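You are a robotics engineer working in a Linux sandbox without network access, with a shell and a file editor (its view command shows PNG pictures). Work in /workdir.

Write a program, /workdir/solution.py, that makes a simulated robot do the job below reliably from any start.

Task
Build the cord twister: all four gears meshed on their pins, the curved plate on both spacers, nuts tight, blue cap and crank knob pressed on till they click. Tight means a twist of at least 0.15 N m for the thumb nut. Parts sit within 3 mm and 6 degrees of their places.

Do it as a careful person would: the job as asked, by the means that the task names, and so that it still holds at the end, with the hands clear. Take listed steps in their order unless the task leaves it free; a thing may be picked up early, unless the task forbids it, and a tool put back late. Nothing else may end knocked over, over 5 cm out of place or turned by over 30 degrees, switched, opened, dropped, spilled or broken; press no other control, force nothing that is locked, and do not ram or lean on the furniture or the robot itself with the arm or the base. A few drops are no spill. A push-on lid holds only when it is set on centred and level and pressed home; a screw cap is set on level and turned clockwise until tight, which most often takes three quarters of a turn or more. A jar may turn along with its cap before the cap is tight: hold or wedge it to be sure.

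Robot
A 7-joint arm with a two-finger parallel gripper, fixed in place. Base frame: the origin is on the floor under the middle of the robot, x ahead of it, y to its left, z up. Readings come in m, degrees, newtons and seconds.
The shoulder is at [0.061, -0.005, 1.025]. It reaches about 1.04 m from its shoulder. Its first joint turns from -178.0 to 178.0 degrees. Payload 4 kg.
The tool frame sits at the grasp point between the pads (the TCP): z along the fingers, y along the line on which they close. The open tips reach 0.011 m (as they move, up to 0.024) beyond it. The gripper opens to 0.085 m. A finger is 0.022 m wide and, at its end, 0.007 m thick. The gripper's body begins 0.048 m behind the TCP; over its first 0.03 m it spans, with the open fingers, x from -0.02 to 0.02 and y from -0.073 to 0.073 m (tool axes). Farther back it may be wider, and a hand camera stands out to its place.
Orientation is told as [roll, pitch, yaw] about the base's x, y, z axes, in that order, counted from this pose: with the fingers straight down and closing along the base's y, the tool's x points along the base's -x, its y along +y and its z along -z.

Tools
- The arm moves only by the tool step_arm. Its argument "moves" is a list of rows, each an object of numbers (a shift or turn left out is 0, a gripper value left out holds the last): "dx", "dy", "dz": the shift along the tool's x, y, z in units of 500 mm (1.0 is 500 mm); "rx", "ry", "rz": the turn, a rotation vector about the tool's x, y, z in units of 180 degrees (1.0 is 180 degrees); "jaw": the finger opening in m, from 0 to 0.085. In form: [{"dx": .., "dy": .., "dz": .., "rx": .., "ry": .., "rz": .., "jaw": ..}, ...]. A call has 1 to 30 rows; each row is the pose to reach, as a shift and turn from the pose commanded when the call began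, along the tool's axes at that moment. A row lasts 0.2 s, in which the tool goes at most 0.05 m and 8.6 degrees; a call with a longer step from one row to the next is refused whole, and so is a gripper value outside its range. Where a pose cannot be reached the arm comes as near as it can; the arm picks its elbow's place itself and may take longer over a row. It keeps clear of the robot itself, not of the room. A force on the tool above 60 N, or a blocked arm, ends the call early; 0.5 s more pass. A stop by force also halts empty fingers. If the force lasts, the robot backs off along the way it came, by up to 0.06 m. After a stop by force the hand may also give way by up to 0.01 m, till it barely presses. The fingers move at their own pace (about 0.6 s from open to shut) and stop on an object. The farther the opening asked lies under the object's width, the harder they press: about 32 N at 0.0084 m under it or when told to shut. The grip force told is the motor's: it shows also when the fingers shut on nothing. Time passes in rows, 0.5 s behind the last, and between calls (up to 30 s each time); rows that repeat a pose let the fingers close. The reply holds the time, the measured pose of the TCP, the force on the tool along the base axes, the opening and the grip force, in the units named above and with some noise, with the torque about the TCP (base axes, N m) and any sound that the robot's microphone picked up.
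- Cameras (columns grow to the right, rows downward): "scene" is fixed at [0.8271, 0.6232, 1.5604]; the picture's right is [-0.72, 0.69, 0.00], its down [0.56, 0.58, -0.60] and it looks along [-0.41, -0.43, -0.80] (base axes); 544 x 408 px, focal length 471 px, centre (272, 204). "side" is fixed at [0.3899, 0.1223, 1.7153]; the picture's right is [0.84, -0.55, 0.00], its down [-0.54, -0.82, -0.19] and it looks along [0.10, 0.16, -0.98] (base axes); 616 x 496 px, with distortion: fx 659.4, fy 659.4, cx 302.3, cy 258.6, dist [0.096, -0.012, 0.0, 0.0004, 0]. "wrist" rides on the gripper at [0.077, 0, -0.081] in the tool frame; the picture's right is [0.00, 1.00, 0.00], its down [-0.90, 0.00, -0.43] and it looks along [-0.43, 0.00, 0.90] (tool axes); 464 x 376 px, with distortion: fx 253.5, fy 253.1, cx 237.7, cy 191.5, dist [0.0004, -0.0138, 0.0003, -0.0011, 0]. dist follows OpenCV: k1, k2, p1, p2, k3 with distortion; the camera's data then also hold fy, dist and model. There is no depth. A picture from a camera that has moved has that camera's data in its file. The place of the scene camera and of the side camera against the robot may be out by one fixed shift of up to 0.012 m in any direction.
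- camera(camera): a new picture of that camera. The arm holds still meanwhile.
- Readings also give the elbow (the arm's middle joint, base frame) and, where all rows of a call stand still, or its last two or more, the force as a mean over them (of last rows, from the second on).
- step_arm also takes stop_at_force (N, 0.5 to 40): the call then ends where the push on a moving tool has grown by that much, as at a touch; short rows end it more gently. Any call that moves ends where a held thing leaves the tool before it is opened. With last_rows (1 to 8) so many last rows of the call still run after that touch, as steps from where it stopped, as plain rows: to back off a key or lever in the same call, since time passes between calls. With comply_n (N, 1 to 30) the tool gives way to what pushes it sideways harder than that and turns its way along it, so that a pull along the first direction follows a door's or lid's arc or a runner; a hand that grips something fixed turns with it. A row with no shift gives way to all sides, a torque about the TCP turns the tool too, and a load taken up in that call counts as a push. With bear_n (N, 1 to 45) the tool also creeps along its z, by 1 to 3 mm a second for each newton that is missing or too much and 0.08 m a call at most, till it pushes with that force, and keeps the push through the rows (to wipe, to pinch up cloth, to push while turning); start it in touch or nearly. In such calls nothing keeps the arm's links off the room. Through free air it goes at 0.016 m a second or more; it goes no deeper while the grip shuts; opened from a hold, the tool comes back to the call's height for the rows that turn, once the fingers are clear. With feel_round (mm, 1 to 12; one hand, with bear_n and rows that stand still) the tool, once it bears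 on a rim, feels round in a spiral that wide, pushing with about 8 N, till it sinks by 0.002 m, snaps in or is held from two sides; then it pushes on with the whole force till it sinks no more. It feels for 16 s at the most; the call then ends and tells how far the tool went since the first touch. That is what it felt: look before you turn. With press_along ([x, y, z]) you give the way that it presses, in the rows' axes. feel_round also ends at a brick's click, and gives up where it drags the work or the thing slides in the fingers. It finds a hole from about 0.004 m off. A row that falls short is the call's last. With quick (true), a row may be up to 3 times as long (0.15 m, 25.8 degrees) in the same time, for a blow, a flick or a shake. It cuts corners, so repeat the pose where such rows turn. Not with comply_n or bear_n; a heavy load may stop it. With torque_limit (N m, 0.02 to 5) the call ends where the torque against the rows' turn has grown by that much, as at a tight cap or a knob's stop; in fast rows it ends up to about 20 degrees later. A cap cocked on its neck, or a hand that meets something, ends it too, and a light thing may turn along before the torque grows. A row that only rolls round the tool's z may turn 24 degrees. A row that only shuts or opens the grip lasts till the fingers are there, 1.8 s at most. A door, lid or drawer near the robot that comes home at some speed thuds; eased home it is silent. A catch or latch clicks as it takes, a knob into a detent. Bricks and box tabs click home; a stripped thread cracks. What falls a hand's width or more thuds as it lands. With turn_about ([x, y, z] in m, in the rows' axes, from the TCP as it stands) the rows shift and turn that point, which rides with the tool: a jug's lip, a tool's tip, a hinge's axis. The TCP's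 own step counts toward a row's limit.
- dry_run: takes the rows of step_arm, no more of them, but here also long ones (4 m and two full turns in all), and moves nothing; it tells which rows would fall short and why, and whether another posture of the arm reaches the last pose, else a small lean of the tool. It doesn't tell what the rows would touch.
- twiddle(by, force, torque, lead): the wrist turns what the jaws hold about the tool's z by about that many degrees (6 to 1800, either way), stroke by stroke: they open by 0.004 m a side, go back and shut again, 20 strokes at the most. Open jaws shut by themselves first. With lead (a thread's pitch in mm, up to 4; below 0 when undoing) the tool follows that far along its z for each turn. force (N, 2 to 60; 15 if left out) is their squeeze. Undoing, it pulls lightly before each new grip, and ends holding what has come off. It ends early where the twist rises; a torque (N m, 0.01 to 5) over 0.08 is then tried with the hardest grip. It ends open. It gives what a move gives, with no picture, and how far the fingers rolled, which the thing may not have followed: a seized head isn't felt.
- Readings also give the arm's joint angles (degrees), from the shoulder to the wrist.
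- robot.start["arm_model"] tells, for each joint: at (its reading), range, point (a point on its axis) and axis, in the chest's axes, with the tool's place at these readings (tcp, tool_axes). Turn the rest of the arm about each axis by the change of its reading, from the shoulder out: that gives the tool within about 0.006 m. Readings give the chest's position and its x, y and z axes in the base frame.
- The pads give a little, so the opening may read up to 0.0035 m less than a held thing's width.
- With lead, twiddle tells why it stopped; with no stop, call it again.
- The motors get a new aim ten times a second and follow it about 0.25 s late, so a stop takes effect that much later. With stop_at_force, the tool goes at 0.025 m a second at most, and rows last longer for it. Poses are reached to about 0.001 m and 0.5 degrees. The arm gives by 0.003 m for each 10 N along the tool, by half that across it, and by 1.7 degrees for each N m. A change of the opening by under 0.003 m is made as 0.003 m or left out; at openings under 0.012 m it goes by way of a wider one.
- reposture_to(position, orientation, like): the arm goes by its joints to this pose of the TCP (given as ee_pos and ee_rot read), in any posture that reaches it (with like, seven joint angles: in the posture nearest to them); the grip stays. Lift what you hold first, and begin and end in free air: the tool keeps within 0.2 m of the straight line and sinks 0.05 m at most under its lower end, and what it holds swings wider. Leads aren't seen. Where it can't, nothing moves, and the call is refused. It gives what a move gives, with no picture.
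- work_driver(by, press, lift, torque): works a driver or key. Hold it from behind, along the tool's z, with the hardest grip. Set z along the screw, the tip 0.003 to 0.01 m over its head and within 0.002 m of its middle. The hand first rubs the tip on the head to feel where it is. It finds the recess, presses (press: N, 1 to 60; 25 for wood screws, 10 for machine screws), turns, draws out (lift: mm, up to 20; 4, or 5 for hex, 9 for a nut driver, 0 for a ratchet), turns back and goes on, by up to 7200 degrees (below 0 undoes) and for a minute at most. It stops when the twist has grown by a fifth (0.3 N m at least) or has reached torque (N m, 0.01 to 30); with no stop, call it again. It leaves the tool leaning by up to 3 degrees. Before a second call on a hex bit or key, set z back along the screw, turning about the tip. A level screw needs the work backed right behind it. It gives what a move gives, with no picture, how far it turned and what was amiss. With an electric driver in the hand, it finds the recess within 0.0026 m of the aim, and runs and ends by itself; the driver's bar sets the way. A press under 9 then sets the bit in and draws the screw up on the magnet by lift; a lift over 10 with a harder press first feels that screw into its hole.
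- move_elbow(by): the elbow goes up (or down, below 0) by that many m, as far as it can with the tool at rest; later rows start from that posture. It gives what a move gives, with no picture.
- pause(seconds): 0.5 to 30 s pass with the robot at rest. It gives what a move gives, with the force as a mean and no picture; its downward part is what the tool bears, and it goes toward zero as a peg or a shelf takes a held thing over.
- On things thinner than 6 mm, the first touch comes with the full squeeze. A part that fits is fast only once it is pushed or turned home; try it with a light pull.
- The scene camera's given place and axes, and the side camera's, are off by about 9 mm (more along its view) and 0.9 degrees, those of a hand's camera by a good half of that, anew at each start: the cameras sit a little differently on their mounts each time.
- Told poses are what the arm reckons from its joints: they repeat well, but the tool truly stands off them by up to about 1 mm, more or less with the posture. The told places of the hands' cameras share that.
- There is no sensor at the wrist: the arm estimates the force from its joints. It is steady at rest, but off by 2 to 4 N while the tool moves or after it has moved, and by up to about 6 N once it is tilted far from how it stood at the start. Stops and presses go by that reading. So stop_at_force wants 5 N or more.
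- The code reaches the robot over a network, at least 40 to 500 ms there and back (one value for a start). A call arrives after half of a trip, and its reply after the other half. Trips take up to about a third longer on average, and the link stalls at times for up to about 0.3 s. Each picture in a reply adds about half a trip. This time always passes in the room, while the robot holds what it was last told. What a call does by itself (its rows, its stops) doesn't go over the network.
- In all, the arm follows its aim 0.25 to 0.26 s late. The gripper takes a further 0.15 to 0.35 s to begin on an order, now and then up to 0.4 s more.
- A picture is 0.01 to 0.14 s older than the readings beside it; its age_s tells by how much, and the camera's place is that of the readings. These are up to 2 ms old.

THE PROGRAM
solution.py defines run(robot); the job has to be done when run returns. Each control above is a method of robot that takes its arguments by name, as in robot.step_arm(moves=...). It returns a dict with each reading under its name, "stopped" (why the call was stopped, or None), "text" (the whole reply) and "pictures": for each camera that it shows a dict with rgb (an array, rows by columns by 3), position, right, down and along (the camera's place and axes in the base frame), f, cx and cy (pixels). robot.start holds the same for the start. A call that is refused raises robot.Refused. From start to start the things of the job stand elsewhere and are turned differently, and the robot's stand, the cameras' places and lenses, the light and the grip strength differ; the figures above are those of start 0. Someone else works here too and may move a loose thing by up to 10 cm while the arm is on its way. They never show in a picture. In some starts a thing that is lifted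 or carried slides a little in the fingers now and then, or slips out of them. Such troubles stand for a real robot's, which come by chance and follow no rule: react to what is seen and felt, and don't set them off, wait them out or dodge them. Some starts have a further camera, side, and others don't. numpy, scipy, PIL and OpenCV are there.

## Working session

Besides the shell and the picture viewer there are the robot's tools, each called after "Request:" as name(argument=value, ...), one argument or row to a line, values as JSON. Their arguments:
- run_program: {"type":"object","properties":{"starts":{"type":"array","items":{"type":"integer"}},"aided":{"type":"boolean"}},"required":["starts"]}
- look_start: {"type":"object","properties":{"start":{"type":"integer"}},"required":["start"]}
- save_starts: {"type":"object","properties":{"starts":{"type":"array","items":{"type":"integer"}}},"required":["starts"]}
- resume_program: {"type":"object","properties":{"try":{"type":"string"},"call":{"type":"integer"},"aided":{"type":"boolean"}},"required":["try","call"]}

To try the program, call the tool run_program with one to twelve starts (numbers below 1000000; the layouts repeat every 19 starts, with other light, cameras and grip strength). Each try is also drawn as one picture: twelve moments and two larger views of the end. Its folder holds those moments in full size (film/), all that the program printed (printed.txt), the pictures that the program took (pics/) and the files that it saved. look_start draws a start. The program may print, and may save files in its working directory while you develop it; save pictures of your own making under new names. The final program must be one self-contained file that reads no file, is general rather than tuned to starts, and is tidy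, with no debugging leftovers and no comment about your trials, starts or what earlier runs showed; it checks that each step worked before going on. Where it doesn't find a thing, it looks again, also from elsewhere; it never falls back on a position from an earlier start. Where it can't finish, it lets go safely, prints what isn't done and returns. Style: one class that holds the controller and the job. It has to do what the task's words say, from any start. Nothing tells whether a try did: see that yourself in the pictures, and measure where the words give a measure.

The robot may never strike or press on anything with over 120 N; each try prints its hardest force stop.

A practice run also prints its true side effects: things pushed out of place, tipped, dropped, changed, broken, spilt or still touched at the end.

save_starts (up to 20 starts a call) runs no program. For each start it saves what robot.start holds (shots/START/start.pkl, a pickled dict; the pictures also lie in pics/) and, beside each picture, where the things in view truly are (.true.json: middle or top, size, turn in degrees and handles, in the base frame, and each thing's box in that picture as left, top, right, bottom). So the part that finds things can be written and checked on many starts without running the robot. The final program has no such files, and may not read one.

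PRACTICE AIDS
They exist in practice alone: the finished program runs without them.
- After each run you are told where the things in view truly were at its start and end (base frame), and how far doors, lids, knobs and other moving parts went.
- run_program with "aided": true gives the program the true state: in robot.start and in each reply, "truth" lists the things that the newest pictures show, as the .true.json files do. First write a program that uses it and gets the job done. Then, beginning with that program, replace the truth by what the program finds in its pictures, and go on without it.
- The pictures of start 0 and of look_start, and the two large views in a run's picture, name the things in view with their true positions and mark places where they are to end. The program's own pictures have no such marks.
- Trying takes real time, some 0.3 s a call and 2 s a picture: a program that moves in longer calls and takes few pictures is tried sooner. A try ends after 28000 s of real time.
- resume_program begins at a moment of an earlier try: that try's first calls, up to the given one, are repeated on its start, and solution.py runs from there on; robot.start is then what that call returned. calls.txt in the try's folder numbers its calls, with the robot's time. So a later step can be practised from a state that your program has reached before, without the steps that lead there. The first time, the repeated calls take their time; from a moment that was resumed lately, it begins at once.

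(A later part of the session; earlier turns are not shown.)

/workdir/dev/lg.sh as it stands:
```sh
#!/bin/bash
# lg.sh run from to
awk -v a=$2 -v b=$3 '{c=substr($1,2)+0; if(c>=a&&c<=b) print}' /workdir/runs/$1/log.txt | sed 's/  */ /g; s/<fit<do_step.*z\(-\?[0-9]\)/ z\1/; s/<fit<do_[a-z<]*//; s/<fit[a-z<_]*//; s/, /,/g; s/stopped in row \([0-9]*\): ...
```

```bash
cd /workdir && cat src/x_job.py
```

```text
# ---------------------------------------------------------------- the controller and the job

STEPS = [(part_kind, slot) for part_kind in KINDS for slot in range(part_kind.count)]
ENTRY = {RED_GEAR.name: 36.6, HOOK_GEAR.name: 15.4, SPACER.name: 30, PLATE.name: 33,
         NUT.name: 10, CAP.name: 8, KNOB.name: 9}
FASTENED = (NUT.name, CAP.name, KNOB.name)
NUT_TORQUE = 0.25
ATTEMPTS = 7
SURE = 2.0


class TwisterBuilder:
    """Moves the arm, keeps track of the parts and builds the twister.

    A step that goes wrong raises RuntimeError; the builder then frees its hand, looks at the
    table anew and tries that step again.
    """

    def __init__(self, robot):
        self.robot = robot
        joints = robot.start["arm_model"]["point"]
        self.shoulder = (np.array(robot.start["chest position"])
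                         + np.r_[joints[0][:2], joints[1][2]] @ np.array(robot.start["chest axes"]))
        self.mount, self.offsets, self.table = MOUNT, [], frame()
        self.white = np.full((MAP_SIZE[0], 3), 170, np.float32)
        self.board = self.base = self.heights = self.held = None
        self.loose, self.fitted, self.phase = [], [], -90.0
        self.todo, self.attempt, self.clicks = list(STEPS), 0, 0
        self.read(robot.start)

    # ------------------------------------------------------------ moving

    def read(self, reply):
        self.reply, self.opening = reply, reply["grip_width"]
        axes = Rotation.from_euler("xyz", reply["ee_rot"], degrees=True).as_matrix() @ TOOL_DOWN
        self.tcp = frame(reply["ee_pos"], axes)
        self.clicks += any(line.startswith("heard") and ("snap" in line or "click" in line)
                           for line in reply["text"].splitlines())
        if self.held and (self.opening < 0.4 * self.held.width or "left the tool" in reply["text"]):
            name, self.held = self.held.kind.name, None
            raise RuntimeError(f"the {name} slipped out of the fingers")

    def follow(self, poses, jaw=None, **options):
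        rows = [row(inverse(self.tcp) @ pose) for pose in poses]
        if jaw is not None:
            rows[0]["jaw"] = float(np.clip(jaw, 0, WIDEST))
        self.read(self.robot.step_arm(moves=rows, **options))

    def shift(self, *steps, **options):
        """Rows that shift the tool's aim by so many millimetres along the base's axes."""
        self.follow([shifted(self.tcp, np.array(step) * MM) for step in steps], **options)

    def set_jaw(self, opening):
        self.follow([self.tcp], opening)

    def miss(self, goal):
        """How far the tool is from a pose; a degree counts as a millimetre."""
        error = inverse(goal) @ self.tcp
        return max(np.linalg.norm(error[:3, 3]), np.linalg.norm(turn_vector(error)) * MM)

    def go(self, goal, jaw=None, stride=45 * MM, settle=0, **options):
        """Goes straight to a pose.  Tells whether nothing stopped the tool."""
        for _ in range(5):
            poses = route(self.tcp, goal, self.shoulder, stride) + [goal] * settle
            self.follow(poses[:24], jaw, **options)
            if self.reply["stopped"] or len(poses) <= 24:
                break
        return not self.reply["stopped"]

    def go_freely(self, goal, jaw=None, **options):
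        if not self.go(goal, jaw, **options):
            raise RuntimeError("the hand was stopped on its way")

    def reposture(self, goal, joints):
        angles = Rotation.from_matrix(goal[:3, :3] @ TOOL_DOWN).as_euler("xyz", degrees=True)
        try:
            self.read(self.robot.reposture_to(position=goal[:3, 3].tolist(),
                                              orientation=angles.tolist(), like=joints.tolist()))
        except self.robot.Refused:
            self.go_freely(goal)

    def outline(self, opening):
        """Points on the hand and on what it holds, in the tool's frame."""
        held = [apply(self.held.hold, self.held.kind.skin[::5])] if self.held else []
        return np.vstack([finger_points(self.opening), finger_points(opening), BULK, *held])

    def raised(self, pose, points, height):
        """The pose, lifted until these points of the hand are so high over the table."""
        lowest = apply(pose, points)[:, 2].min() - self.table[2, 3]
        return shifted(pose, max(height - lowest, 0) * UP)

    def travel(self, goal, jaw=None):
        """Goes up, across and down to a pose in free air; by the joints where rows would
        strain the wrist."""
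        points, room = self.outline(self.opening if jaw is None else jaw), self.room()
        strain, joints = postures(np.array([self.tcp] + route(self.tcp, goal, self.shoulder)),
                                  self.shoulder)
        wrist = np.r_[[self.reply["joint angles"]], joints][:, 4:]
        by_joints = np.abs(np.diff(wrist, axis=0)).max() > 75 or strain[1:].max() > 2
        lowest, margin = (0.17, 0.07) if by_joints else (0.07, 0.02)
        for height in np.arange(lowest, 0.25, 0.01):
            up, over = (self.raised(pose, points, height) for pose in (self.tcp, goal))
            path = np.array([up] + route(up, over, self.shoulder, 12 * MM))
            if headroom(path, points, room.to_map, room.wide)[0].min() > margin:
                break
        if self.miss(up) > 3 * MM:
            self.go_freely(up)
        if by_joints:
            self.reposture(over, joints[-1])
        if not by_joints or jaw is not None:
            self.go_freely(over, jaw)
        if self.miss(goal) > 2 * MM:
            self.go_freely(goal, stride=30 * MM)
        if self.miss(goal) > 8 * MM:
            raise RuntimeError("the arm couldn't get there")

    def rise(self, height):
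        """Lifts the hand straight up, till all of it is so high over the table."""
        self.go(self.raised(self.tcp, self.outline(self.opening), height), stride=30 * MM)

    # ------------------------------------------------------------ looking

    def look(self):
        view = make_view(self.robot.camera(camera="wrist")["pictures"]["wrist"])
        view.opening = self.opening
        self.offsets.append((view.told @ inverse(MOUNT))[:3, 3] - self.tcp[:3, 3])
        return self.aligned(view)

    def aligned(self, view):
        """The view with its place, its blind spots and its white as they are known by now."""
        view.hand = shifted(view.told @ inverse(MOUNT), -np.median(self.offsets, 0))
        view.pose = view.hand @ self.mount
        view.white = self.white[cells_of(apply(inverse(self.table) @ view.pose, 0.2 * UP))[1]]
        view.cover = np.float32(np.where(finger_mask(view, self.mount, view.opening, 2), 0, 9))
        return view

    def along_board(self):
        """The easier of the two yaws that put the hand's x along the board."""
        yaw, easy = heading(self.table[:3, 0]), heading(self.table[:3, 3] - self.shoulder) + 180
        return easy + wrap(yaw - easy, 180)

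    def sweep(self, across=0.04, distance=0.28):
        """Pictures from a row of places along the board."""
        views = []
        for x in np.linspace(0.36, -0.36, 13):
            goal = viewpoint(apply(self.table, [x, across, 0]), distance, self.along_board(), 12,
                             self.shoulder)
            if views or self.heights is None:
                self.go_freely(goal, WIDEST)
            else:
                self.travel(goal, WIDEST)
            views.append(self.look())
        return views

    def board_guesses(self):
        """Where the board may be, by the fixed cameras first and then by looking round."""
        views = [make_view(picture) for picture in self.robot.start["pictures"].values()]
        guesses = [spot_board(view, self.shoulder) for view in views]
        yield from (pose for pose, score in sorted(guesses, key=lambda g: -g[1]) if score > 0.25)
        for bearing in (40, 0, -40, 80, -80):
            goal = viewpoint(self.shoulder + 0.55 * direction(bearing) - 0.25 * UP, 0.45,
                             bearing + 180, 12, self.shoulder)
            self.reposture(goal, postures(goal[None], self.shoulder)[1][0])
            pose, score = spot_board(self.look(), self.shoulder)
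            if score > 0.25:
                yield pose

    def find_the_work(self):
        """Finds the table and the base, and the camera's true place on the hand."""
        for self.table in self.board_guesses():
            goal = viewpoint(apply(self.table, [-0.035, 0, 0]), 0.34, self.along_board(), 12,
                             self.shoulder)
            self.reposture(goal, postures(goal[None], self.shoulder)[1][0])
            pair = [self.look()]
            self.go_freely(shifted(goal, 0.07 * self.table[:3, 0]), WIDEST)
            pair.append(self.look())
            points = stereo_points(*pair, self.table[2, 3] - 0.08, self.table[2, 3] + 0.13)
            if len(points) < 1000:
                continue
            self.table[2, 3] = table_level(points)
            views = self.sweep()
            base, score = find_base(self.measure(views[3:10]), self.table)
            if score > 0.5 and self.calibrate(pair + views, base):
                views = [self.aligned(view) for view in views]
                self.table[2, 3] = self.base[2, 3] - BASE_HEIGHT - BOARD_HEIGHT
                self.heights = self.measure(views)
                self.board = find_board(views, self.heights, self.table)
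                self.take_stock(views)
                return
        raise RuntimeError("the twister's base wasn't found")

    def calibrate(self, views, base):
        easy = heading(base[:3, 3] - self.shoulder) + 180
        aside = np.copysign(80, wrap(self.along_board() - easy))
        turned = []
        for yaw, lean in ((aside, -12), (0, 0), (-aside, 25), (-aside, -12)):
            target = base[:3, 3] + (0.03 if lean <= 0 else 0) * direction(easy + yaw)
            self.go_freely(viewpoint(target, 0.19, easy + yaw, lean, self.shoulder))
            turned.append(self.look())
        corners = apply(base, np.c_[box_outline(*BASE_SIZE), np.zeros(4)])
        alike = [view for view in map(self.aligned, views)
                 if in_sight(view, project(view, corners)).all()]
        if not alike:
            return False
        mount, base, share = calibrate(alike, [self.aligned(view) for view in turned], base)
        if share > 0.3:
            self.mount, self.base = mount, base
        return share > 0.3

    def measure(self, views):
        return merged_heights([stereo_map(a, b, self.table) for a, b in zip(views, views[1:])])

    def survey(self):
        """Looks at the whole table anew; later attempts look from elsewhere."""
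        across, distance = ((0.07, 0.31), (0.04, 0.28), (-0.03, 0.25))[self.attempt % 3]
        views = self.sweep(across, distance)
        self.heights = self.measure(views)
        self.find_base_again(views)
        self.take_stock(views)

    def find_base_again(self, views):
        if self.refit(best_views(views, self.base[:3, 3])):
            return
        on_board = within(self.board, BOARD_SIZE, apply(self.table, MAP_GRID), 0.03)
        filled = (self.heights > BOARD_HEIGHT + BASE_HEIGHT - 7 * MM) & on_board
        pose, _ = find_rectangle(filled, BASE_SIZE, range(0, 180, 2))
        if pose is not None:
            pose = shifted(self.table @ pose, (BOARD_HEIGHT + BASE_HEIGHT) * UP)
            flipped = pose[:3, 0] @ self.base[:3, 0] < 0
            if self.refit(best_views(views, pose[:3, 3]), pose @ spin(180 * flipped), 4):
                return
        raise RuntimeError("the twister's base isn't to be seen")

    def take_stock(self, views):
        """Lists what may be the parts that are still to be fitted, the likeliest first.  Later
        attempts try more spots and care less for colour."""
        ground, points = self.ground(), apply(self.table, MAP_GRID)
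        measured = np.nan_to_num(self.heights)
        level = np.clip(measured - MM, ground + 7 * MM, ground + 25 * MM)
        colours = median_map(colours_at(views, points + level[..., None] * UP))
        felt = (within(self.board, BOARD_SIZE, points, -0.01)
                & (np.abs(measured - BOARD_HEIGHT) < 3 * MM))
        self.white = felt_colours(colours, felt)
        views = [self.aligned(view) for view in views]
        built = relief_of(self.table, self.built(), ground)
        rise = measured - np.where(built > BOARD_HEIGHT + MM, cv2.dilate(built, disc(1)), built)
        outside = (np.abs(apply(inverse(self.board), points)[..., :2]) - BOARD_SIZE / 2).max(-1)
        doubt = np.clip((outside - 0.09) * 8, 0, 0.4)
        found, site = [], self.site()
        for part_kind in KINDS:
            wanted = self.wanted(part_kind)
            alike = likeness(colours, self.white, part_kind) ** (3 / (3 + self.attempt))
            count = wanted + 3 + self.attempt if wanted else 0
            for merit, spot, rotation in likely_spots(part_kind, alike, rise, doubt, count):
                seeing = best_views(views, apply(self.table, spot + 0.01 * UP))
                if merit > 0.15 and len(seeing) > 1:
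                    part = identify(seeing, part_kind, spot, self.table[:3, :3] @ rotation,
                                    site, 12 * MM)
                    part.merit = merit + part.score
                    found.append(part)
        self.loose = []
        for part in sorted(found, key=lambda part: -part.merit):
            if part.merit > 0.55 and not any(overlap(part, other) for other in self.loose):
                self.loose.append(part)

    def close_views(self, point, lean=12):
        """Three pictures of a point from near by, which also renew the heights round it."""
        easy = heading(point - self.shoulder) + 180
        room = make_room(self.table, self.relief(), self.shoulder, 5)
        fingers = finger_points(WIDEST) + 15 * MM * UP
        choices = []
        for distance, yaw in product((0.17, 0.21, 0.26), (0, 45, -45, 90, -90)):
            middle = viewpoint(point, distance, easy + yaw, lean, self.shoulder)
            poses = np.array([middle @ frame([0, y * MM, 0]) for y in range(-45, 46, 15)])
            choices.append((hand_cost(poses, fingers, room).max() + 10 * distance + abs(yaw) / 200,
                            -distance, poses[::3]))
        views = []
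        for pose in min(choices, key=lambda choice: choice[:2])[2]:
            if views:
                self.go_freely(pose)
            else:
                self.travel(pose, WIDEST)
            views.append(self.look())
        layers = [stereo_map(a, b, self.table) for a, b in zip(views, views[1:])]
        near = np.linalg.norm((apply(self.table, MAP_GRID) - point)[..., :2], axis=2) < 0.09
        self.heights = np.where(near, merged_heights(layers + [self.heights]), self.heights)
        return views

    def refit(self, views, base=None, slack=1):
        """Fits the base and the red gear's turn to the views.  Tells whether the base is there."""
        base = self.base if base is None else base
        parts = self.built(base)[1:]
< truncated lines 295-451 >
...lf.shift(*np.outer(np.clip(np.arange(-5, 22) / 20, 0, 1), step), bear_n=6)
        self.go(shifted(self.tcp, 30 * MM * UP), stride=8 * MM)
        self.forget(part)
        self.note(Record(kind=part.kind, pose=move.target))

    def pick(self, part, move):
        part_kind, goal = part.kind, self.reach_for(part, move)
        self.set_jaw(0)
        if abs(self.opening - move.width) > 4 * MM:
            self.set_jaw(max(move.width + move.gap, self.opening + 6 * MM))
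            raise RuntimeError(f"the fingers missed the {part_kind.name}")
        along = (inverse(goal) @ self.tcp)[:3, 3] * [1, 0, 1]
        self.held = Record(kind=part_kind, width=move.width, origin=part.pose,
                           hold=frame(-along) @ inverse(move.grasp))
        self.forget(part)
        self.go(shifted(self.tcp, 15 * MM * UP), stride=5 * MM)

    def check_hold(self, *views):
        """Fits the held part to pictures, for it may have turned or slid in the fingers.  They
        tell little along their line of sight, so slides are tried one way at a time.  Returns
        how far the part is from where it was thought to be."""
        held, part_kind, hand = self.held, self.held.kind, views[-1].hand
        views = [Record(**{**vars(covered(view, self.built()[1:])), "pose": views[-1].pose})
                 for view in views]
        pivot, before = hand @ frame((tip_reach(held.width) - 6 * MM) * UP), hand @ held.hold
        spins = {RED_GEAR.name: (0, -3, 3, -6, 6), HOOK_GEAR.name: (0, -7, 7)}.get(part_kind.name, [0])
        pose, score = max((refine_pose(views, part_kind, before @ spin(a), (0.5, 0.5, 0.3, 1.5, 1.5, 2),
                                       solids=part_kind.rough, pivot=pivot)
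                           for a in spins), key=lambda fit: fit[1])
        fits, across = [(pose, score)], pivot[:3, 1]
        level = unit(np.cross(UP, across))
        pivot = frame(pivot[:3, 3], np.c_[level, across, np.cross(level, across)])
        slides = ([((x, 0, 0), (2, 0.5, 0.2)) for x in (-3, 0, 3)]
                  + [((0, 0, drop), (0.2, 0.5, 2)) for drop in (3, 6)])
        for (slide, sigma), tip in product(slides, (0, -10, 10)):
            start = nudged(pivot, [*slide, 0, tip, 0]) @ inverse(pivot) @ pose
            slid, score = refine_pose(views, part_kind, start, (*sigma, 1, 6, 1),
                                      (5, 3.5, 2.5, 2, 1.5, 1.5), part_kind.rough, pivot)
            fits.append((slid, score - 0.05 - 9 * farthest(part_kind, pose, slid)))
        self.last_hold = fits
        pose = max(fits, key=lambda fit: fit[1])[0]
        held.hold = inverse(hand) @ pose
        return farthest(part_kind, before, pose)

    def aim(self, place, height=0.0):
        """The tool's pose that has the held part so many millimetres over a place."""
        return shifted(place, height * MM * UP) @ inverse(self.held.hold)

    def gap(self, place):
        """How many millimetres the held part is over a place."""
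        return ((self.tcp @ self.held.hold)[2, 3] - place[2, 3]) / MM

    def release(self):
        """Opens the fingers and lifts them off.  Returns the part as it was held last."""
        part, self.held = Record(kind=self.held.kind, pose=self.tcp @ self.held.hold), None
        self.set_jaw(self.opening + RELEASE_GAP + MM)
        return part

    def set_down(self, target):
        self.travel(self.aim(target, 25))
        self.check_hold(self.look())
        self.go_freely(self.aim(target, 8), stride=10 * MM)
        self.go(self.aim(target, -0.5), stride=2 * MM, settle=1, stop_at_force=6)
        self.note(self.release())
        self.go(shifted(self.tcp, 30 * MM * UP), stride=10 * MM)

    def set_aside(self):
        """Puts the held part on a free spot of the felt."""
        self.rise(0.1)
        held, relief = self.held, self.relief()
        room = make_room(self.table, relief, self.shoulder)
        part = Record(kind=held.kind, pose=self.tcp @ held.hold)
        spots = free_spots(self.table, self.board, relief, held.kind)
        choices = []
        for tilt in held.kind.rests if spots else ():
            targets, costs = resting_targets(part, tilt, spots, room)
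            costs = costs + hand_cost(targets @ inverse(held.hold),
                                      finger_points(held.width + RELEASE_GAP), room)
            choices.append((costs.min(), targets[costs.argmin()]))
        cost, target = min(choices, key=lambda choice: choice[0], default=(np.inf, None))
        self.set_down(target if np.isfinite(cost) else held.origin)

    # ------------------------------------------------------------ fitting

    def place_for(self, slot, turned):
        """The held part's seat as it is known now, turned about its own axis."""
        return self.base @ seat_of(self.held.kind, slot, self.phase) @ spin(turned)

    def wiggle(self, reach, push, angle):
        """Presses the held part down lightly while it goes to and fro over its pin."""
        along = np.tile([0.5, 1, 0.5, -0.5, -1, -0.5], 5)[:27]
        across = np.interp(np.arange(27), [0, 6, 20, 26], [0, 0.7, -0.7, 0])
        steps = reach * np.c_[along, across, np.zeros(27)] @ turn([0, 0, angle]).T - push * UP
        self.shift(*steps, -push * UP, -push * UP)

    def start_on(self, slot, turned):
        """Brings the held part over its pin and a little way onto it.  Returns its seat."""
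        part_kind = self.held.kind
        entry = ENTRY[part_kind.name]
        self.travel(self.aim(self.place_for(slot, turned), entry + 42))
        earlier = [self.look()]
        self.go_freely(self.aim(self.place_for(slot, turned), entry + 9), stride=20 * MM)
        for attempt in range(3):
            view = self.look()
            slide, earlier = self.check_hold(*earlier, view), []
            if slide > 4 * MM and part_kind.name in FASTENED and self.attempt < 2:
                raise RuntimeError(f"the {part_kind.name} slid in the fingers")
            if not (self.refit([view]) or self.refit([view], slack=4)):
                raise RuntimeError("the base isn't where it was")
            place = self.place_for(slot, turned)
            self.go_freely(self.aim(place, entry + 2), stride=10 * MM, settle=1)
            self.go_freely(self.aim(place, entry - 3.7), settle=1)
            if self.gap(place) > entry - 1.9:
                self.wiggle(2.2 + attempt, 0, 60 * attempt)
            if self.gap(place) < entry - 1.9:
                return place
            self.go_freely(self.aim(place, entry + 14), stride=10 * MM)
            self.go_freely(self.aim(place, entry + 9 + 3 * attempt))
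        raise RuntimeError(f"the {part_kind.name} didn't find its place")

    def lower(self, place):
        """Slides the held part down its pin, past steps and other gears' teeth."""
        part_kind, gap = self.held.kind, np.inf
        for attempt, twist in enumerate((9, -9, 18, 4, -4, 13, -13)):
            self.go(self.aim(place, -0.5), stride=4 * MM, settle=1, stop_at_force=6)
            before, gap = gap, self.gap(place)
            if gap < 1.5 or max(before, gap) < 3:
                return
            if part_kind is HOOK_GEAR and gap > 7:
                self.go_freely(self.aim(place, gap + 1.5))
                self.go_freely(self.aim(place @ spin(twist), gap + 1.5))
                self.go(self.aim(place @ spin(twist), gap - 2.5), settle=1)
                if self.gap(place) < gap - 1.2:
                    place = place @ spin(twist)
            else:
                self.wiggle(min(1.8 + 0.3 * attempt, 2.7), 1.5, 70 * attempt)
        raise RuntimeError(f"the {part_kind.name} didn't go down")

    def rest_nut(self, place):
        """Lowers the held nut till the thread bears it, and not the stud's tip."""
        wiggles = 0
        for _ in range(6):
            before = self.gap(place)
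            self.shift((0, 0, -1), (0, 0, -1))
            if self.gap(place) > before - 0.4:
                if before < 6 + wiggles:
                    break
                self.wiggle(2, 0, 70 * wiggles)
                wiggles += 1

    def press(self, place):
        """Pushes the held part down step by step, till it clicks or the push is firm."""
        clicks, rest = self.clicks, self.reply["force"][2]
        self.go(self.aim(place, 2), stride=2 * MM, settle=1, stop_at_force=6)
        for _ in range(14):
            push, gap = self.reply["force"][2] - rest, self.gap(place)
            if self.clicks > clicks or push > 22 or gap < -2:
                return
            if push > 9 and gap > 4:
                raise RuntimeError(f"the {self.held.kind.name} didn't go on")
            self.shift((0, 0, -1.5), (0, 0, -1.5))

    def over(self, place, height, opening):
        """The easiest pose with the fingers straight down, their tips so high over a place."""
        easy = heading(place[:3, 3] - self.shoulder) + 180
        poses = np.array([frame(place[:3, 3] + (height + tip_reach(opening)) * UP,
                                tool_axes(easy + yaw)) for yaw in (0, 30, -30, 60, -60, 90, -90)])
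        room = self.room()
        return poses[np.argmin(np.minimum(hand_cost(poses, finger_points(opening), room), 9))]

    def press_from_above(self, part_kind, place):
        """Presses a part home with the shut fingers."""
        goal = self.over(place, part_kind.top + 12 * MM, 0)
        self.travel(goal, 0)
        self.go(shifted(goal, -30 * MM * UP), stride=2 * MM, stop_at_force=30)
        self.go(shifted(goal, 20 * MM * UP), stride=15 * MM)

    def seen_at(self, part):
        """Looks at a part on its pin.  Returns its fit, with its offset from its seat."""
        views = self.close_views(apply(self.seat(part), part.kind.top / 2 * UP), 38)
        self.refit(views)
        others = [other for other in self.built()[1:] if other.kind is not part.kind]
        views = [covered(view, others) for view in views]
        pose, score = max((fit_part(views, part.kind, shifted(self.seat(part), height * MM * UP),
                                    (1, 1, 2, 4, 4, 10)) for height in (0, 2, 4, 6, 8)),
                          key=lambda fit: fit[1])
        self.last_seen = views, pose, score
        return Record(kind=part.kind, pose=pose, score=score,
                      offset=(inverse(self.seat(part)) @ pose)[:3, 3] / MM)

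    def tighten(self, nut, height):
        """Runs a nut down its stud from this height.  Tells whether the wrist felt it tight."""
        place = self.seat(nut)
        goal = self.over(place, (np.clip(height, 0, 6.5) + 2.5) * MM, NUT.width)
        self.travel(shifted(goal, 30 * MM * UP), NUT.width + 10 * MM)
        self.refit([self.look()])
        goal = shifted(goal, (self.seat(nut) - place)[:3, 3])
        self.go(goal, stride=10 * MM, settle=1, stop_at_force=8)
        if self.miss(goal) > 3 * MM:
            raise RuntimeError("the fingers met something beside the thumb nut")
        for _ in range(4):
            self.read(self.robot.twiddle(by=1800, force=15, torque=NUT_TORQUE, lead=1.0))
            tight = "rose to the torque" in self.reply["text"]
            if tight or self.tcp[2, 3] < place[2, 3] + tip_reach(NUT.width) + MM:
                break
        self.go(shifted(self.tcp, 30 * MM * UP), stride=10 * MM)
        return tight

    def fit(self, part_kind, slot):
        """Brings one part to its seat, by way of the felt if it has to be taken anew."""
        for _ in range(6):
            part, move = self.choose(part_kind, slot)
            if move.way == "drag":
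                self.drag(part, move)
                continue
            self.pick(part, move)
            if move.way == "fit":
                break
            self.set_down(move.target)
        else:
            raise RuntimeError(f"the {part_kind.name} couldn't be set upright")
        turned = heading((inverse(self.place_for(slot, 0)) @ move.target)[:3, 0])
        place = self.start_on(slot, turned)
        clicks = self.clicks
        if part_kind is NUT:
            self.rest_nut(place)
        elif part_kind is CAP or part_kind is KNOB:
            self.press(place)
        else:
            self.lower(place)
        part = self.release()
        self.go(shifted(self.tcp, 30 * MM * UP), stride=10 * MM)
        if part_kind is RED_GEAR:
            self.phase = heading((inverse(self.base) @ part.pose)[:3, 0])
        self.fitted.append(Record(kind=part_kind, slot=slot,
                                  fast=self.clicks > clicks or part_kind.name not in FASTENED))

    def finish(self, part):
        """Checks that a part is on its pin, makes it fast, and checks that it sits."""
        for _ in range(5):
            seen = self.seen_at(part)
            sure = part.fast and part.kind.name in FASTENED
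            on_pin = seen.score > (0.25 if sure else 0.4) and np.hypot(*seen.offset[:2]) < 3
            if on_pin and part.fast and seen.offset[2] < (2 if part.kind is NUT else 3):
                return
            if not on_pin or part.kind.name not in FASTENED:
                self.fitted.pop()
                raise RuntimeError(f"the {part.kind.name} doesn't sit on its place")
            if part.kind is NUT:
                part.fast = self.tighten(part, seen.offset[2])
            else:
                clicks = self.clicks
                self.press_from_above(part.kind, self.seat(part))
                part.fast |= self.clicks > clicks
        raise RuntimeError(f"the {part.kind.name} didn't get fast")

    def do_step(self, part_kind, slot):
        for self.attempt in range(ATTEMPTS):
            try:
                if self.attempt:
                    self.recover()
                if self.wanted(part_kind) == part_kind.count - slot:
                    self.fit(part_kind, slot)
                self.finish(self.fitted[-1])
                return
            except (RuntimeError, self.robot.Refused) as trouble:
                print(f"{part_kind.name}: {trouble}")
        raise RuntimeError(f"the {part_kind.name} couldn't be fitted")

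    def recover(self):
        if self.held:
            self.set_aside()
        self.rise(0.1)
        self.survey()

    def withdraw(self):
        """Sets down what is held and takes the hand clear."""
        if self.heights is not None:
            try:
                if self.held:
                    self.set_aside()
            except (RuntimeError, self.robot.Refused) as trouble:
                print(trouble)
            self.rise(0.16)

    def build(self):
        try:
            self.find_the_work()
            while self.todo:
                self.do_step(*self.todo[0])
                self.todo.pop(0)
            print("The cord twister is built.")
        except (RuntimeError, self.robot.Refused) as trouble:
            names = ", ".join(part_kind.name for part_kind, _ in self.todo)
            print(f"Not done, as {trouble}. Still to be fitted: {names}.")
        self.withdraw()


def run(robot):
    TwisterBuilder(robot).build()
```

```bash
cd /workdir && sed -n 293,455p src/x_job.py
```

```text
        base = self.base if base is None else base
        parts = self.built(base)[1:]
        held = [[Record(kind=self.held.kind, pose=view.hand @ self.held.hold)] if self.held else []
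                for view in views]
        bare = [covered(view, parts + extra) for view, extra in zip(views, held)]
        geared = [covered(view, parts[1:] + extra) for view, extra in zip(views, held) if parts]

        def layout(x):
            placed = nudged(base, x)
            gear = placed @ seat_of(RED_GEAR, 0, self.phase + x[6])
            return ([(view, BASE_SOLIDS, inverse(view.pose) @ placed) for view in bare]
                    + [(view, RED_GEAR.solids, inverse(view.pose) @ gear) for view in geared])

        sigma = [1.5 * slack, 1.5 * slack, 0.3, 0.1, 0.1, slack, 5]
        reaches = (12, 10, 8, 6, 5, 3.5, 2.5, 2, 1.5, 1.5)[0 if slack > 1 else 4:]
        values, shares = fit_edges(layout, np.zeros(7), sigma, reaches) if views else (0, [np.nan])
        self.last_shares = shares
        if np.isnan(shares).all() or np.nanmean(shares) < 0.36:
            return False
        self.base, self.phase = nudged(base, values), self.phase + values[6]
        return True

    # ------------------------------------------------------------ what is where

    def wanted(self, part_kind):
        return part_kind.count - sum(part.kind is part_kind for part in self.fitted)

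    def seat(self, part):
        return self.base @ seat_of(part.kind, part.slot, self.phase)

    def built(self, base=None):
        """The base's pins and the parts on them."""
        base = self.base if base is None else base
        return [Record(kind=PINS, pose=base)] + [
            Record(kind=part.kind, pose=base @ seat_of(part.kind, part.slot, self.phase))
            for part in self.fitted]

    def likely(self, part_kind):
        return [part for part in self.loose if part.kind is part_kind][:self.wanted(part_kind)]

    def ground(self):
        return ground_of(self.table, self.board, self.base)

    def site(self):
        return Record(table=self.table, heights=self.heights,
                      ground=relief_of(self.table, self.built()[1:], self.ground()))

    def relief(self, without=None, least=0.0):
        """The heights of all that stands on the table, but for one part and for unknown things
        lower than least."""
        parts = self.built() + sum(map(self.likely, KINDS), [])
        others = relief_of(self.table, [part for part in parts if part is not without], self.ground())
        known = relief_of(self.table, [without] if without else [], others)
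        clutter = clutter_of(self.heights, known)
        return np.maximum(others, clutter * (clutter > least))

    def room(self, without=None):
        return make_room(self.table, self.relief(without), self.shoulder)

    def forget(self, part):
        """Takes a part off the list and off the map; whatever it rested on stays."""
        self.loose = [other for other in self.loose if other is not part]
        under = cv2.dilate(relief_of(self.table, [part]), disc(3))
        bottom = float(apply(inverse(self.table) @ part.pose, part.kind.skin)[:, 2].min())
        self.heights = np.where((under > 0) & (self.heights < under + 6 * MM),
                                np.fmin(self.heights, np.maximum(self.ground(), bottom)),
                                self.heights)

    def note(self, part):
        """Puts a part that is known for sure at the head of the list."""
        part.merit = SURE
        self.loose = [part] + [other for other in self.loose
                               if other is not part and not overlap(part, other)]

    # ------------------------------------------------------------ taking and setting down

    def locate(self, part):
        """Looks closely at a part and renews its pose.  Tells whether it is there."""
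        middle = apply(part.pose, part.kind.middle)
        views = self.close_views(middle)
        spot, site = apply(inverse(self.table), middle), self.site()
        found = identify(views, part.kind, spot, part.pose[:3, :3], site, 10 * MM)
        if found.score < 0.6:
            wider = identify(views, part.kind, spot, part.pose[:3, :3], site, 24 * MM)
            found = max(found, wider, key=lambda fit: fit.score)
        self.last_found = found, views
        there = found.score > max(0.54 - 0.04 * self.attempt - 0.06 * (part.merit >= SURE), 0.4)
        if there:
            part.pose = found.pose
            self.note(part)
        return there

    def plan_for(self, part, slot):
        """The next move of a part: to its seat, to the felt, or out of a tight spot.  Failing
        these, the fingers may go closer to things and feel their way."""
        room, place = self.room(part), self.base @ seat_of(part.kind, slot, self.phase)
        spots = free_spots(self.table, self.board, room.bare, part.kind)
        move = plan_move(part, place, room, spots)
        if not move or move.way == "stage" and move.cost > 5:
            move = plan_drag(part, room, self.heights) or move
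        snug = make_room(self.table, self.relief(part, 14 * MM), self.shoulder, 0)
        return move or plan_move(part, place, snug, spots)

    def choose(self, part_kind, slot):
        """Finds a part of this kind that can be moved, and how."""
        unfound = self.wanted(part_kind)
        for part in [part for part in self.loose if part.kind is part_kind]:
            if not unfound or not any(part is other for other in self.loose):
                continue
            if not self.locate(part):
                self.loose = [other for other in self.loose if other is not part]
                if part.merit > 1:
                    raise RuntimeError(f"the {part_kind.name} isn't where it was")
                continue
            unfound -= 1
            move = self.plan_for(part, slot)
            if move:
                part.pose = move.start
                return part, move
        raise RuntimeError(f"no {part_kind.name} was found that can be taken")

    def last_look_at(self, part):
        """The part's pose as the hand sees it from where it is, unless something hides it."""
        middle = apply(inverse(self.table) @ part.pose, part.kind.middle)
        others = Record(skin=relief_points(self.relief(part), middle, middle[2] + 12 * MM))
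        view = covered(self.look(), [Record(kind=others, pose=self.table)])
        core = apply(inverse(view.pose) @ part.pose, part.kind.core)
        self.last_pre = view, part.pose, -1
        if in_sight(view, pixels(view, core), core[:, 2]).mean() < 0.5:
            return part.pose
        spinning = 3 if part.kind.teeth or tilt_of(part.pose) > 10 or part.kind is PLATE else 0.01
        pose, score = refine_pose([view], part.kind, part.pose, (2, 2, 0.2, 0.01, 0.01, spinning),
                                  (5, 3.5, 2.5, 2, 1.5, 1.5), part.kind.rough)
        self.last_pre = view, pose, score
        if score < 0.35:
            raise RuntimeError(f"the {part.kind.name} is no longer there")
        return pose

    def reach_for(self, part, move):
        """Brings the opened fingers down to a part.  Returns the pose that was aimed at."""
        opening = move.width + move.gap
        points, room = self.outline(opening), self.room()
        hover = part.pose @ move.grasp @ frame(-40 * MM * UP)
        clearance, = headroom(hover[None], points, room.to_map, room.loose)
        self.travel(shifted(hover, max(15 * MM - clearance[0], 12 * MM) * UP), opening)
        goal = self.last_look_at(part) @ move.grasp
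        clearance, = headroom(goal[None], finger_points(move.width, 2), room.to_map, room.tight)
        self.go_freely(shifted(goal, np.clip(5 * MM - clearance[0], 15 * MM, 45 * MM) * UP),
                       stride=15 * MM, settle=1)
        self.go(goal, stride=10 * MM, settle=1, stop_at_force=8)
        self.last_miss = inverse(goal) @ self.tcp
        if self.miss(goal) > 3 * MM:
            raise RuntimeError(f"the fingers met something beside the {part.kind.name}")
        return goal

    def drag(self, part, move):
        self.reach_for(part, move)
        step = (move.target - move.start)[:3, 3] / MM
        self.shift(*np.outer(np.clip(np.arange(-5, 22) / 20, 0, 1), step), bear_n=6)
        self.go(shifted(self.tcp, 30 * MM * UP), stride=8 * MM)
        self.forget(part)
        self.note(Record(kind=part.kind, pose=move.target))
```

Request:
resume_program(
  try="017_start222",
  call=217,
  aided=true,
)

```text
start 222: the program ran to its end; ended at 511 s after 101 calls; force stops 0; side effects: none; picture: runs/018_start222/film.png
truly, at the start (base frame, m): twister base middle [0.544, 0.359, 0.788], turned -136.0 degrees; big red gear middle [0.5, 0.569, 0.77], turned 116.0 degrees; white hook gear middle [0.689, 0.301, 0.782], turned -45.0 degrees; white hook gear middle [0.646, 0.132, 0.782], turned 59.0 degrees; white hook gear middle [0.573, 0.209, 0.782], turned -124.0 degrees; black spacer middle [0.599, 0.288, 0.766], turned 35.0 degrees; black spacer middle [0.408, 0.322, 0.758], turned 138.0 degrees; curved keeper plate middle [0.718, 0.223, 0.77], turned -135.0 degrees; thumb nut middle [0.483, 0.25, 0.758], turned 14.0 degrees; thumb nut middle [0.783, 0.134, 0.757], turned -64.0 degrees; blue hub cap middle [0.36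, 0.401, 0.766], turned 180.0 degrees; crank knob middle [0.336, 0.524, 0.759], turned -179.0 degrees; grey felt board middle [0.555, 0.343, 0.76], turned -45.0 degrees; counter key middle [0.614, 0.518, 0.807], slid to -0.0 (shut 0.0, open 0.005); number wheel middle [0.595, 0.53, 0.777], turned to -0.0 degrees (shut 0.0, open 360.0); row counter middle [0.601, 0.53, 0.775], turned -45.0 degrees
truly, at the end (base frame, m): twister base middle [0.545, 0.359, 0.788], turned -136.0 degrees; big red gear middle [0.537, 0.368, 0.796], turned 134.0 degrees; white hook gear middle [0.573, 0.331, 0.805], turned -172.0 degrees; white hook gear middle [0.535, 0.316, 0.805], turned 70.0 degrees; white hook gear middle [0.588, 0.367, 0.805], turned -165.0 degrees; black spacer middle [0.496, 0.332, 0.788], turned -97.0 degrees; black spacer middle [0.574, 0.408, 0.788], turned 171.0 degrees; curved keeper plate middle [0.718, 0.223, 0.77], turned -135.0 degrees; thumb nut middle [0.483, 0.25, 0.758], turned 14.0 degrees; thumb nut middle [0.783, 0.134, 0.757], turned -64.0 degrees; blue hub cap middle [0.36, 0.401, 0.766], turned 179.0 degrees; crank knob middle [0.336, 0.524, 0.759], turned -179.0 degrees; grey felt board middle [0.555, 0.343, 0.76], turned -45.0 degrees; counter key middle [0.614, 0.518, 0.807], slid to -0.0 (shut 0.0, open 0.005); number wheel middle [0.595, 0.53, 0.777], turned to -0.0 degrees (shut 0.0, open 360.0); row counter middle [0.601, 0.53, 0.775], turned -45.0 degrees
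truly, parts that move: counter key slides from 0 (shut) to 5 (open) mm: -0 at the start, -0 to -0 on the way, -0 at the end; number wheel turns from 0 (shut) to 360 (open) degrees: -0 at the start, -0 to -0 on the way, -0 at the end; winder crank turns from 0 (shut) to 360 (open) degrees: 0 at the start, 0 to 0 on the way, 0 at the end; winder spindle turns from 0 (shut) to 360 (open) degrees: 0 at the start, 0 to 0 on the way, 0 at the end
The cord twister is built.
```

```bash
cd /workdir && cut -c1-330 runs/018_start222/log.txt | head -60
```

```text
c218 t364    . travel<close_views<locate z153.5 F [1.4, -1.6, -1.1] w85.1 q [14, 30, 10, 102, 123, -54, -65] 
c219 t371    . reposture<travel<close_views<locate<loca z151.7 F [1.3, 0.7, 1.2] w85.1 q [49, 14, 0, 113, 2, 39, -9] 
c220 t372    . travel<close_views<locate z151.9 F [1.9, -0.6, 1.8] w85.1 q [48, 15, 0, 113, 2, 39, -8] 
c221 t374    . travel<close_views<locate z53.0 F [-0.9, -0.2, 1.8] w85.1 q [51, 26, 1, 121, 2, 20, -9] 
c223 t375    . close_views<locate<locate z52.1 F [-0.3, -0.8, 1.8] w85.1 q [41, 26, -1, 121, 2, 19, -1] 
c225 t376    . close_views<locate<locate z51.9 F [-0.9, -2.3, 0.5] w85.1 q [31, 26, -4, 121, 1, 20, 5] 
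c226 t376 LOCATE p1 black spacer 0.87 merit 1.16 err [ 0.8 -0.6 -0. ] tilt 92/90
c226 t376 PLAN 1.33 1/4 > 0/75 gap 11.00 stage t89 w17
c227 t380    . travel<reach_for<pick z64.8 F [-1.0, -2.8, 1.3] w85.1 q [31, 24, -4, 120, 1, 22, 5] 
c228 t382    . travel<reach_for<pick z62.5 F [1.8, -2.1, -1.6] w27.7 q [39, 34, -4, 100, 3, 43, 2] 
c229 t382    . travel<reach_for<pick z47.9 F [-2.2, -1.0, 1.3] w27.7 q [39, 35, -4, 101, 3, 41, 2] 
c231 t384    . reach_for<pick<pick z11.4 F [-1.2, -0.1, 0.7] w27.7 q [40, 39, -3, 103, 3, 35, 0] 
c232 t386    . reach_for<pick<pick<fit z-3.7 F [-1.0, -1.2, 1.4] w27.7 q [39, 41, -3, 103, 3, 33, 0] 
c233 t387    . set_jaw<pick<pick<fit<_ds z-3.6 F [-0.8, -1.1, 1.5] w15.6 q [39, 41, -3, 103, 3, 33, 0] 
c234 t389    . pick<pick<fit<_ds z11.5 F [0.5, 0.1, -1.1] w15.6 q [39, 39, -3, 102, 3, 35, 0] 
c234 t389 PICK p3 0.72 moved [-0.2  0.2 -0. ] err [ 0.7 -0.4 -0.1] tilt 88/90 w 15.6 miss [ 0.3  0.1 -0.5] [0.2 0.  0.4]
c235 t390    . travel<set_down<fit z67.2 F [-0.4, 0.8, 0.1] w15.6 q [39, 33, -4, 100, 3, 44, 0] 
c236 t392    . travel<set_down<fit z66.9 F [-1.1, -1.1, -0.6] w15.6 q [4, 50, -15, 67, 13, 64, 67] 
c237 t394    . travel<set_down<fit z32.6 F [0.6, 0.4, 1.2] w15.6 q [4, 52, -15, 69, 14, 59, 66] 
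c238 t394 HOLD p4 0.89 slid 0.86  far 0.98 [-0.9  0.1 -0.1] [-0.  -0.8  0.1] err [ 0.1 -0.7  0.2] tilt 91/88
c239 t395    . set_down<fit<_ds z14.8 F [-0.6, -0.1, 1.1] w15.6 q [3, 53, -15, 71, 13, 56, 67] 
c240 t397    . set_down<fit<_ds<build z5.5 F [-0.1, -0.7, 2.0] w15.6 q [3, 54, -15, 71, 14, 55, 67] 
c241 t399    . set_jaw<release<set_down<fit<_ds z5.5 F [0.0, -0.9, 2.2] w23.9 q [3, 54, -15, 71, 14, 55, 67] 
c242 t400    . set_down<fit<_ds<build z36.1 F [-0.2, -1.6, 0.7] w23.9 q [4, 52, -14, 69, 12, 59, 68] 
c243 t401    . travel<close_views<locate z62.9 F [0.7, -1.3, 0.9] w23.9 q [3, 50, -14, 68, 12, 62, 68] 
c244 t404    . travel<close_views<locate z64.6 F [0.0, -1.0, 0.5] w85.1 q [20, 36, 5, 97, -4, 35, -1] 
c245 t405    . travel<close_views<locate z60.5 F [-1.1, -0.8, 1.5] w85.1 q [20, 36, 5, 97, -4, 34, -1] 
c247 t407    . close_views<locate<locate z60.7 F [-0.8, 0.2, 1.3] w85.1 q [14, 36, 3, 97, -4, 34, 4] 
c249 t408    . close_views<locate<locate z60.6 F [0.4, -0.8, 1.0] w85.1 q [8, 36, 2, 97, -4, 34, 9] 
c250 t408 LOCATE p6 black spacer 0.48 merit 2.00 err [ 4.5 -0.9 -1.4] tilt 90/90
c250 t408 PLAN 1.55 0/-102 > 0/-82 gap 11.00 stage t89 w17
c251 t413    . travel<reach_for<pick z64.2 F [0.5, -0.5, 1.9] w85.1 q [8, 36, 2, 96, -4, 34, 9] 
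c252 t416    . travel<reach_for<pick z63.2 F [0.1, -0.8, -0.2] w28.1 q [26, 52, 30, 67, -26, 66, -86] 
c253 t417    . travel<reach_for<pick z57.9 F [0.4, -0.8, 1.8] w28.1 q [26, 52, 30, 68, -26, 65, -85] 
c255 t419    . reach_for<pick<pick z21.2 F [-0.2, 0.1, 0.3] w28.1 q [25, 55, 29, 69, -27, 62, -84] 
c256 t421    . reach_for<pick<pick<fit z6.1 F [1.0, 1.9, 2.0] w28.1 q [26, 56, 30, 70, -28, 60, -83] 
c257 t422    . set_jaw<pick<pick<fit<_ds z6.5 F [0.9, 1.7, 2.4] w16.0 q [26, 56, 30, 70, -28, 60, -83] 
c258 t424    . pick<pick<fit<_ds z21.3 F [-1.0, 0.4, -1.4] w16.0 q [26, 55, 30, 69, -28, 62, -84] 
c258 t424 PICK p8 0.41 moved [ 0.1 -0.  -0. ] err [ 4.6 -0.9 -1.4] tilt 90/90 w 16.0 miss [ 0.  -0.5  0. ] [-0.2 -0.1  0.2]
c259 t425    . travel<set_down<fit z69.7 F [1.3, -1.3, 0.8] w16.0 q [26, 51, 31, 67, -26, 67, -85] 
c260 t426    . travel<set_down<fit z69.1 F [0.2, 0.0, 0.6] w16.0 q [24, 50, 26, 68, -22, 65, -67] 
c261 t428    . travel<set_down<fit z33.1 F [-0.7, -1.4, 0.8] w16.0 q [24, 52, 26, 70, -23, 61, -67] 
c262 t428 HOLD p9 0.78 slid 0.75  far 1.90 [-1.7  0.1 -0.4] [-0.1 -0.8  0.5] err [-0.4  0.6 -1. ] tilt 89/91
c263 t429    . set_down<fit<_ds z16.2 F [-0.5, -1.2, 2.6] w16.0 q [24, 54, 25, 71, -23, 59, -66] 
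c264 t431    . set_down<fit<_ds<build z7.7 F [0.8, -0.4, 1.7] w16.0 q [24, 55, 25, 71, -23, 58, -66] 
c265 t433    . set_jaw<release<set_down<fit<_ds z7.7 F [0.9, -0.5, 1.7] w23.9 q [24, 55, 25, 71, -23, 58, -66] 
c266 t434    . set_down<fit<_ds<build z38.2 F [0.0, 0.6, -0.6] w23.9 q [25, 52, 26, 70, -22, 62, -67] 
c267 t435    . travel<close_views<locate z63.5 F [0.3, 0.7, 1.3] w23.9 q [25, 50, 26, 68, -21, 65, -68] 
c268 t438    . travel<close_views<locate z64.1 F [0.1, 0.4, 1.8] w85.1 q [21, 36, 6, 97, -4, 34, -1] 
c269 t439    . travel<close_views<locate z60.6 F [-2.0, -0.9, 0.9] w85.1 q [21, 36, 6, 97, -4, 34, -1] 
c271 t441    . close_views<locate<locate z59.8 F [-0.3, -0.3, 0.0] w85.1 q [14, 36, 4, 98, -5, 33, 4] 
c273 t442    . close_views<locate<locate z60.9 F [-1.8, 0.0, 1.9] w85.1 q [8, 36, 2, 97, -5, 34, 10] 
c274 t442 LOCATE p11 black spacer 0.63 merit 2.00 err [ 0.4  0.  -0. ] tilt 90/90
c274 t442 PLAN 3.55 60/100 > -30/96 gap 11.00 stage t0 w17
c275 t446    . travel<reach_for<pick z64.0 F [-0.5, -0.9, -0.3] w85.1 q [8, 36, 2, 97, -5, 34, 10] 
c276 t450    . travel<reach_for<pick z59.3 F [-1.0, -2.4, -1.1] w28.1 q [-20, 86, -43, 21, -9, 105, 114] 
c277 t451    . travel<reach_for<pick z33.3 F [-0.7, -2.1, -2.2] w28.1 q [-20, 87, -42, 22, -9, 103, 115] 
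c279 t453    . reach_for<pick<pick z16.7 F [0.1, -3.0, -1.4] w28.1 q [-20, 86, -43, 31, -9, 96, 116] 
c280 t454    . reach_for<pick<pick<fit z0.2 F [0.2, -1.9, -0.9] w28.1 q [-20, 88, -42, 30, -8, 96, 117] 
c281 t456    . set_jaw<pick<pick<fit<_ds z0.3 F [1.5, -1.4, -1.6] w15.6 q [-20, 88, -42, 28, -8, 97, 117] 
```

```bash
cd /workdir && grep -n "STEP" runs/017_start222/log.txt | cut -c1-100; dev/lg.sh 017_start222 215 245 200; echo; sed -n 60,140p runs/018_start222/log.txt | grep -E "REFUSED|PLAN|LOCATE|PICK|ERR|HOLD" | cut -c1-250
```

```text
22:c38 t50 ==== STEP big red gear 0 real 153
59:c71 t127 ==== STEP white hook gear 0 real 284
100:c108 t184 ==== STEP white hook gear 1 real 388
138:c143 t239 ==== STEP white hook gear 2 real 478
178:c179 t294 ==== STEP black spacer 0 real 577
221:c217 t362 ==== STEP black spacer 1 real 695
318:c318 t546 ==== STEP curved plate 0 real 1007
354:c351 t594 ==== STEP thumb nut 0 real 1080
446:c447 t915 ==== STEP thumb nut 1 real 1740
499:c495 t1165 ==== STEP blue hub cap 0 real 2296
545:c534 t1219 ==== STEP crank knob 0 real 2387
c216 t362 . close_views<seen_at<seen_at z49.3 F [-1.2,-0.7,0.5] w85.1 q [10,41,5,106,112,-44,-48] 
c217 t362 REFIT True [57. 68. 56. 57. 56. 65.] [0.2 0.3 0.7] yaw -0.1 phase 0.0
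c217 t362 SEEN p58 black spacer 0.79 [-0.3 0.5 0.3] err [ 0.4 -0.6 1.7] tilt 2/0
c217 t362 ==== STEP black spacer 1 real 695
c218 t365 . travel<close_views<locate z153.1 F [-0.6,-0.3,1.1] w85.1 q [14,30,10,102,123,-54,-65] 
c219 t372 . reposture<travel<close_views<locate<loca z151.6 F [0.7,-0.1,1.5] w85.1 q [48,14,-1,113,2,39,-8] 
c220 t373 . travel<close_views<locate z151.6 F [0.0,-0.9,0.3] w85.1 q [49,15,0,113,3,40,-10] 
c221 t374 . travel<close_views<locate z52.7 F [1.3,-1.6,2.0] w85.1 q [50,26,1,121,2,20,-8] 
c223 t376 . close_views<locate<locate z53.1 F [-1.9,-1.3,0.1] w85.1 q [40,26,-1,122,1,19,-1] 
c225 t377 . close_views<locate<locate z51.2 F [-1.5,1.7,2.6] w85.1 q [31,26,-4,121,1,20,5] 
c226 t377 LOCATE p60 black spacer 0.94 merit 1.16 err [ 0.5 -0.6 0.5] tilt 90/90
c226 t377 PLAN 3.66 -30/-174 > 59/97 gap 11.00 stage t0 w17
c227 t380 . travel<reach_for<pick z64.8 F [-0.8,-1.7,-1.3] w85.1 q [31,24,-4,120,1,22,5] 
c228 t385 . travel<reach_for<pick z64.1 F [-0.7,-0.8,1.4] w27.7 q [6,32,-43,133,-63,-19,-104] 
c229 t386 . travel<reach_for<pick z42.1 F [-0.1,-2.1,2.3] w27.7 q [4,38,-47,134,-54,-26,-110] 
c231 t388 . reach_for<pick<pick z11.2 F [-1.9,-0.9,0.6] w27.7 q [7,46,-46,132,-51,-32,-113] 
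c232 t389 . reach_for<pick<pick z-3.5 F [-0.2,-0.8,2.0] w27.7 q [7,49,-46,132,-48,-34,-114] 
c233 t391 . set_jaw<pick<pick z-3.3 F [-0.3,-0.8,2.1] w15.6 q [7,49,-46,132,-48,-34,-114] 
c234 t392 . pick<pick z12.2 F [0.1,-2.0,0.6] w15.6 q [7,45,-45,132,-51,-31,-112] 
c234 t392 PICK p62 0.89 moved [-0.2 -0.3 -0. ] err [ 0.3 -0.8 0.5] tilt 90/90 w 15.6 miss [-0.4 -0.7 -0.6] [-0.3 0.1 0.2]
c235 t395 . travel<set_down z166.5 F [-1.1,-1.3,1.3] w15.6 q [-8,22,-61,121,-128,-24,-42] 
c236 t402 . reposture<travel<set_down z161.6 F [0.6,-3.2,0.2] w15.6 q [-17,107,-155,73,-92,-114,175] out of reach,approached as far as the arm can: row 24 (row 24: joint 
c237 t402 . reposture<travel<set_down z161.5 F [-0.9,-1.8,-1.2] w15.6 q [-15,107,-159,73,-89,-117,175] out of reach,approached as far as the arm can: row 1 (row 1: joint 6,
c238 t403 . travel<set_down z161.7 F [-1.0,-1.6,-1.2] w15.6 q [-15,107,-159,73,-89,-117,175] out of reach,approached as far as the arm can: row 1 (row 1: joint 6,
c238 t403 #### RECOVER 1
c239 t404 . rise<set_aside<recover<recover z161.6 F [-0.9,-1.7,-1.3] w15.6 q [-15,107,-159,73,-89,-117,175] 
c240 t405 . travel<set_down<set_aside z168.1 F [-0.6,-2.5,-1.7] w15.6 q [-16,106,-158,73,-91,-116,174] 
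c241 t407 . reposture<travel<set_down z168.1 F [-1.2,-1.8,-1.0] w15.6 q [-15,107,-160,73,-90,-117,174] out of reach,approached as far as the arm can: row 1 (row 1: joint 6,
c242 t408 . travel<set_down<set_aside z168.4 F [-1.4,-1.7,-0.7] w15.6 q [-15,107,-160,73,-90,-117,174] out of reach,approached as far as the arm can: row 1 (row 1: joint 6,
c242 t408 #### RECOVER 2
c243 t408 . rise<set_aside<recover<recover z168.3 F [-1.5,-2.0,-1.0] w15.6 q [-15,107,-160,73,-90,-117,174] 
c244 t410 . reposture<travel<set_down z168.3 F [-0.9,-3.1,0.8] w15.6 q [-15,107,-160,73,-90,-117,175] out of reach,approached as far as the arm can: row 1 (row 1: joint 6,
c245 t411 . travel<set_down<set_aside z168.3 F [-1.0,-3.1,0.9] w15.6 q [-15,107,-160,73,-90,-117,175] out of reach,approached as far as the arm can: row 1 (row 1: joint 6,
c245 t411 #### RECOVER 3

c282 t457 PICK p13 0.75 moved [-0.  -0.6 -0. ] err [ 0.5 -0.5 -0. ] tilt 90/90 w 15.6 miss [-0.4  0.2 -0.1] [-0.1  0.1  0. ]
c286 t463 HOLD p14 0.67 slid 0.62  far 0.30 [0.2 0.1 0.1] [-0.3  0.3  0.2] err [ 0.3 -0.7  0.8] tilt 0/1
c298 t478 LOCATE p16 black spacer 0.95 merit 2.00 err [-0.3  0.2  0.5] tilt 0/0
c298 t478 PLAN 1.21 0/13 > 0/11 gap 11.00 fit t0 w17
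c306 t490 PICK p18 0.93 moved [ 0.1 -0.1 -0. ] err [-0.1  0.1  0.5] tilt 0/0 w 16.3 miss [-0.3  0.4 -0.1] [-0.4 -0.   0.1]
c311 t495 HOLD p20 0.58 slid 0.55  far 0.51 [-0.5  0.1  0. ] [-0.2  0.1  0. ] err [ 0.6 -0.3  0.1] tilt 1/0
```

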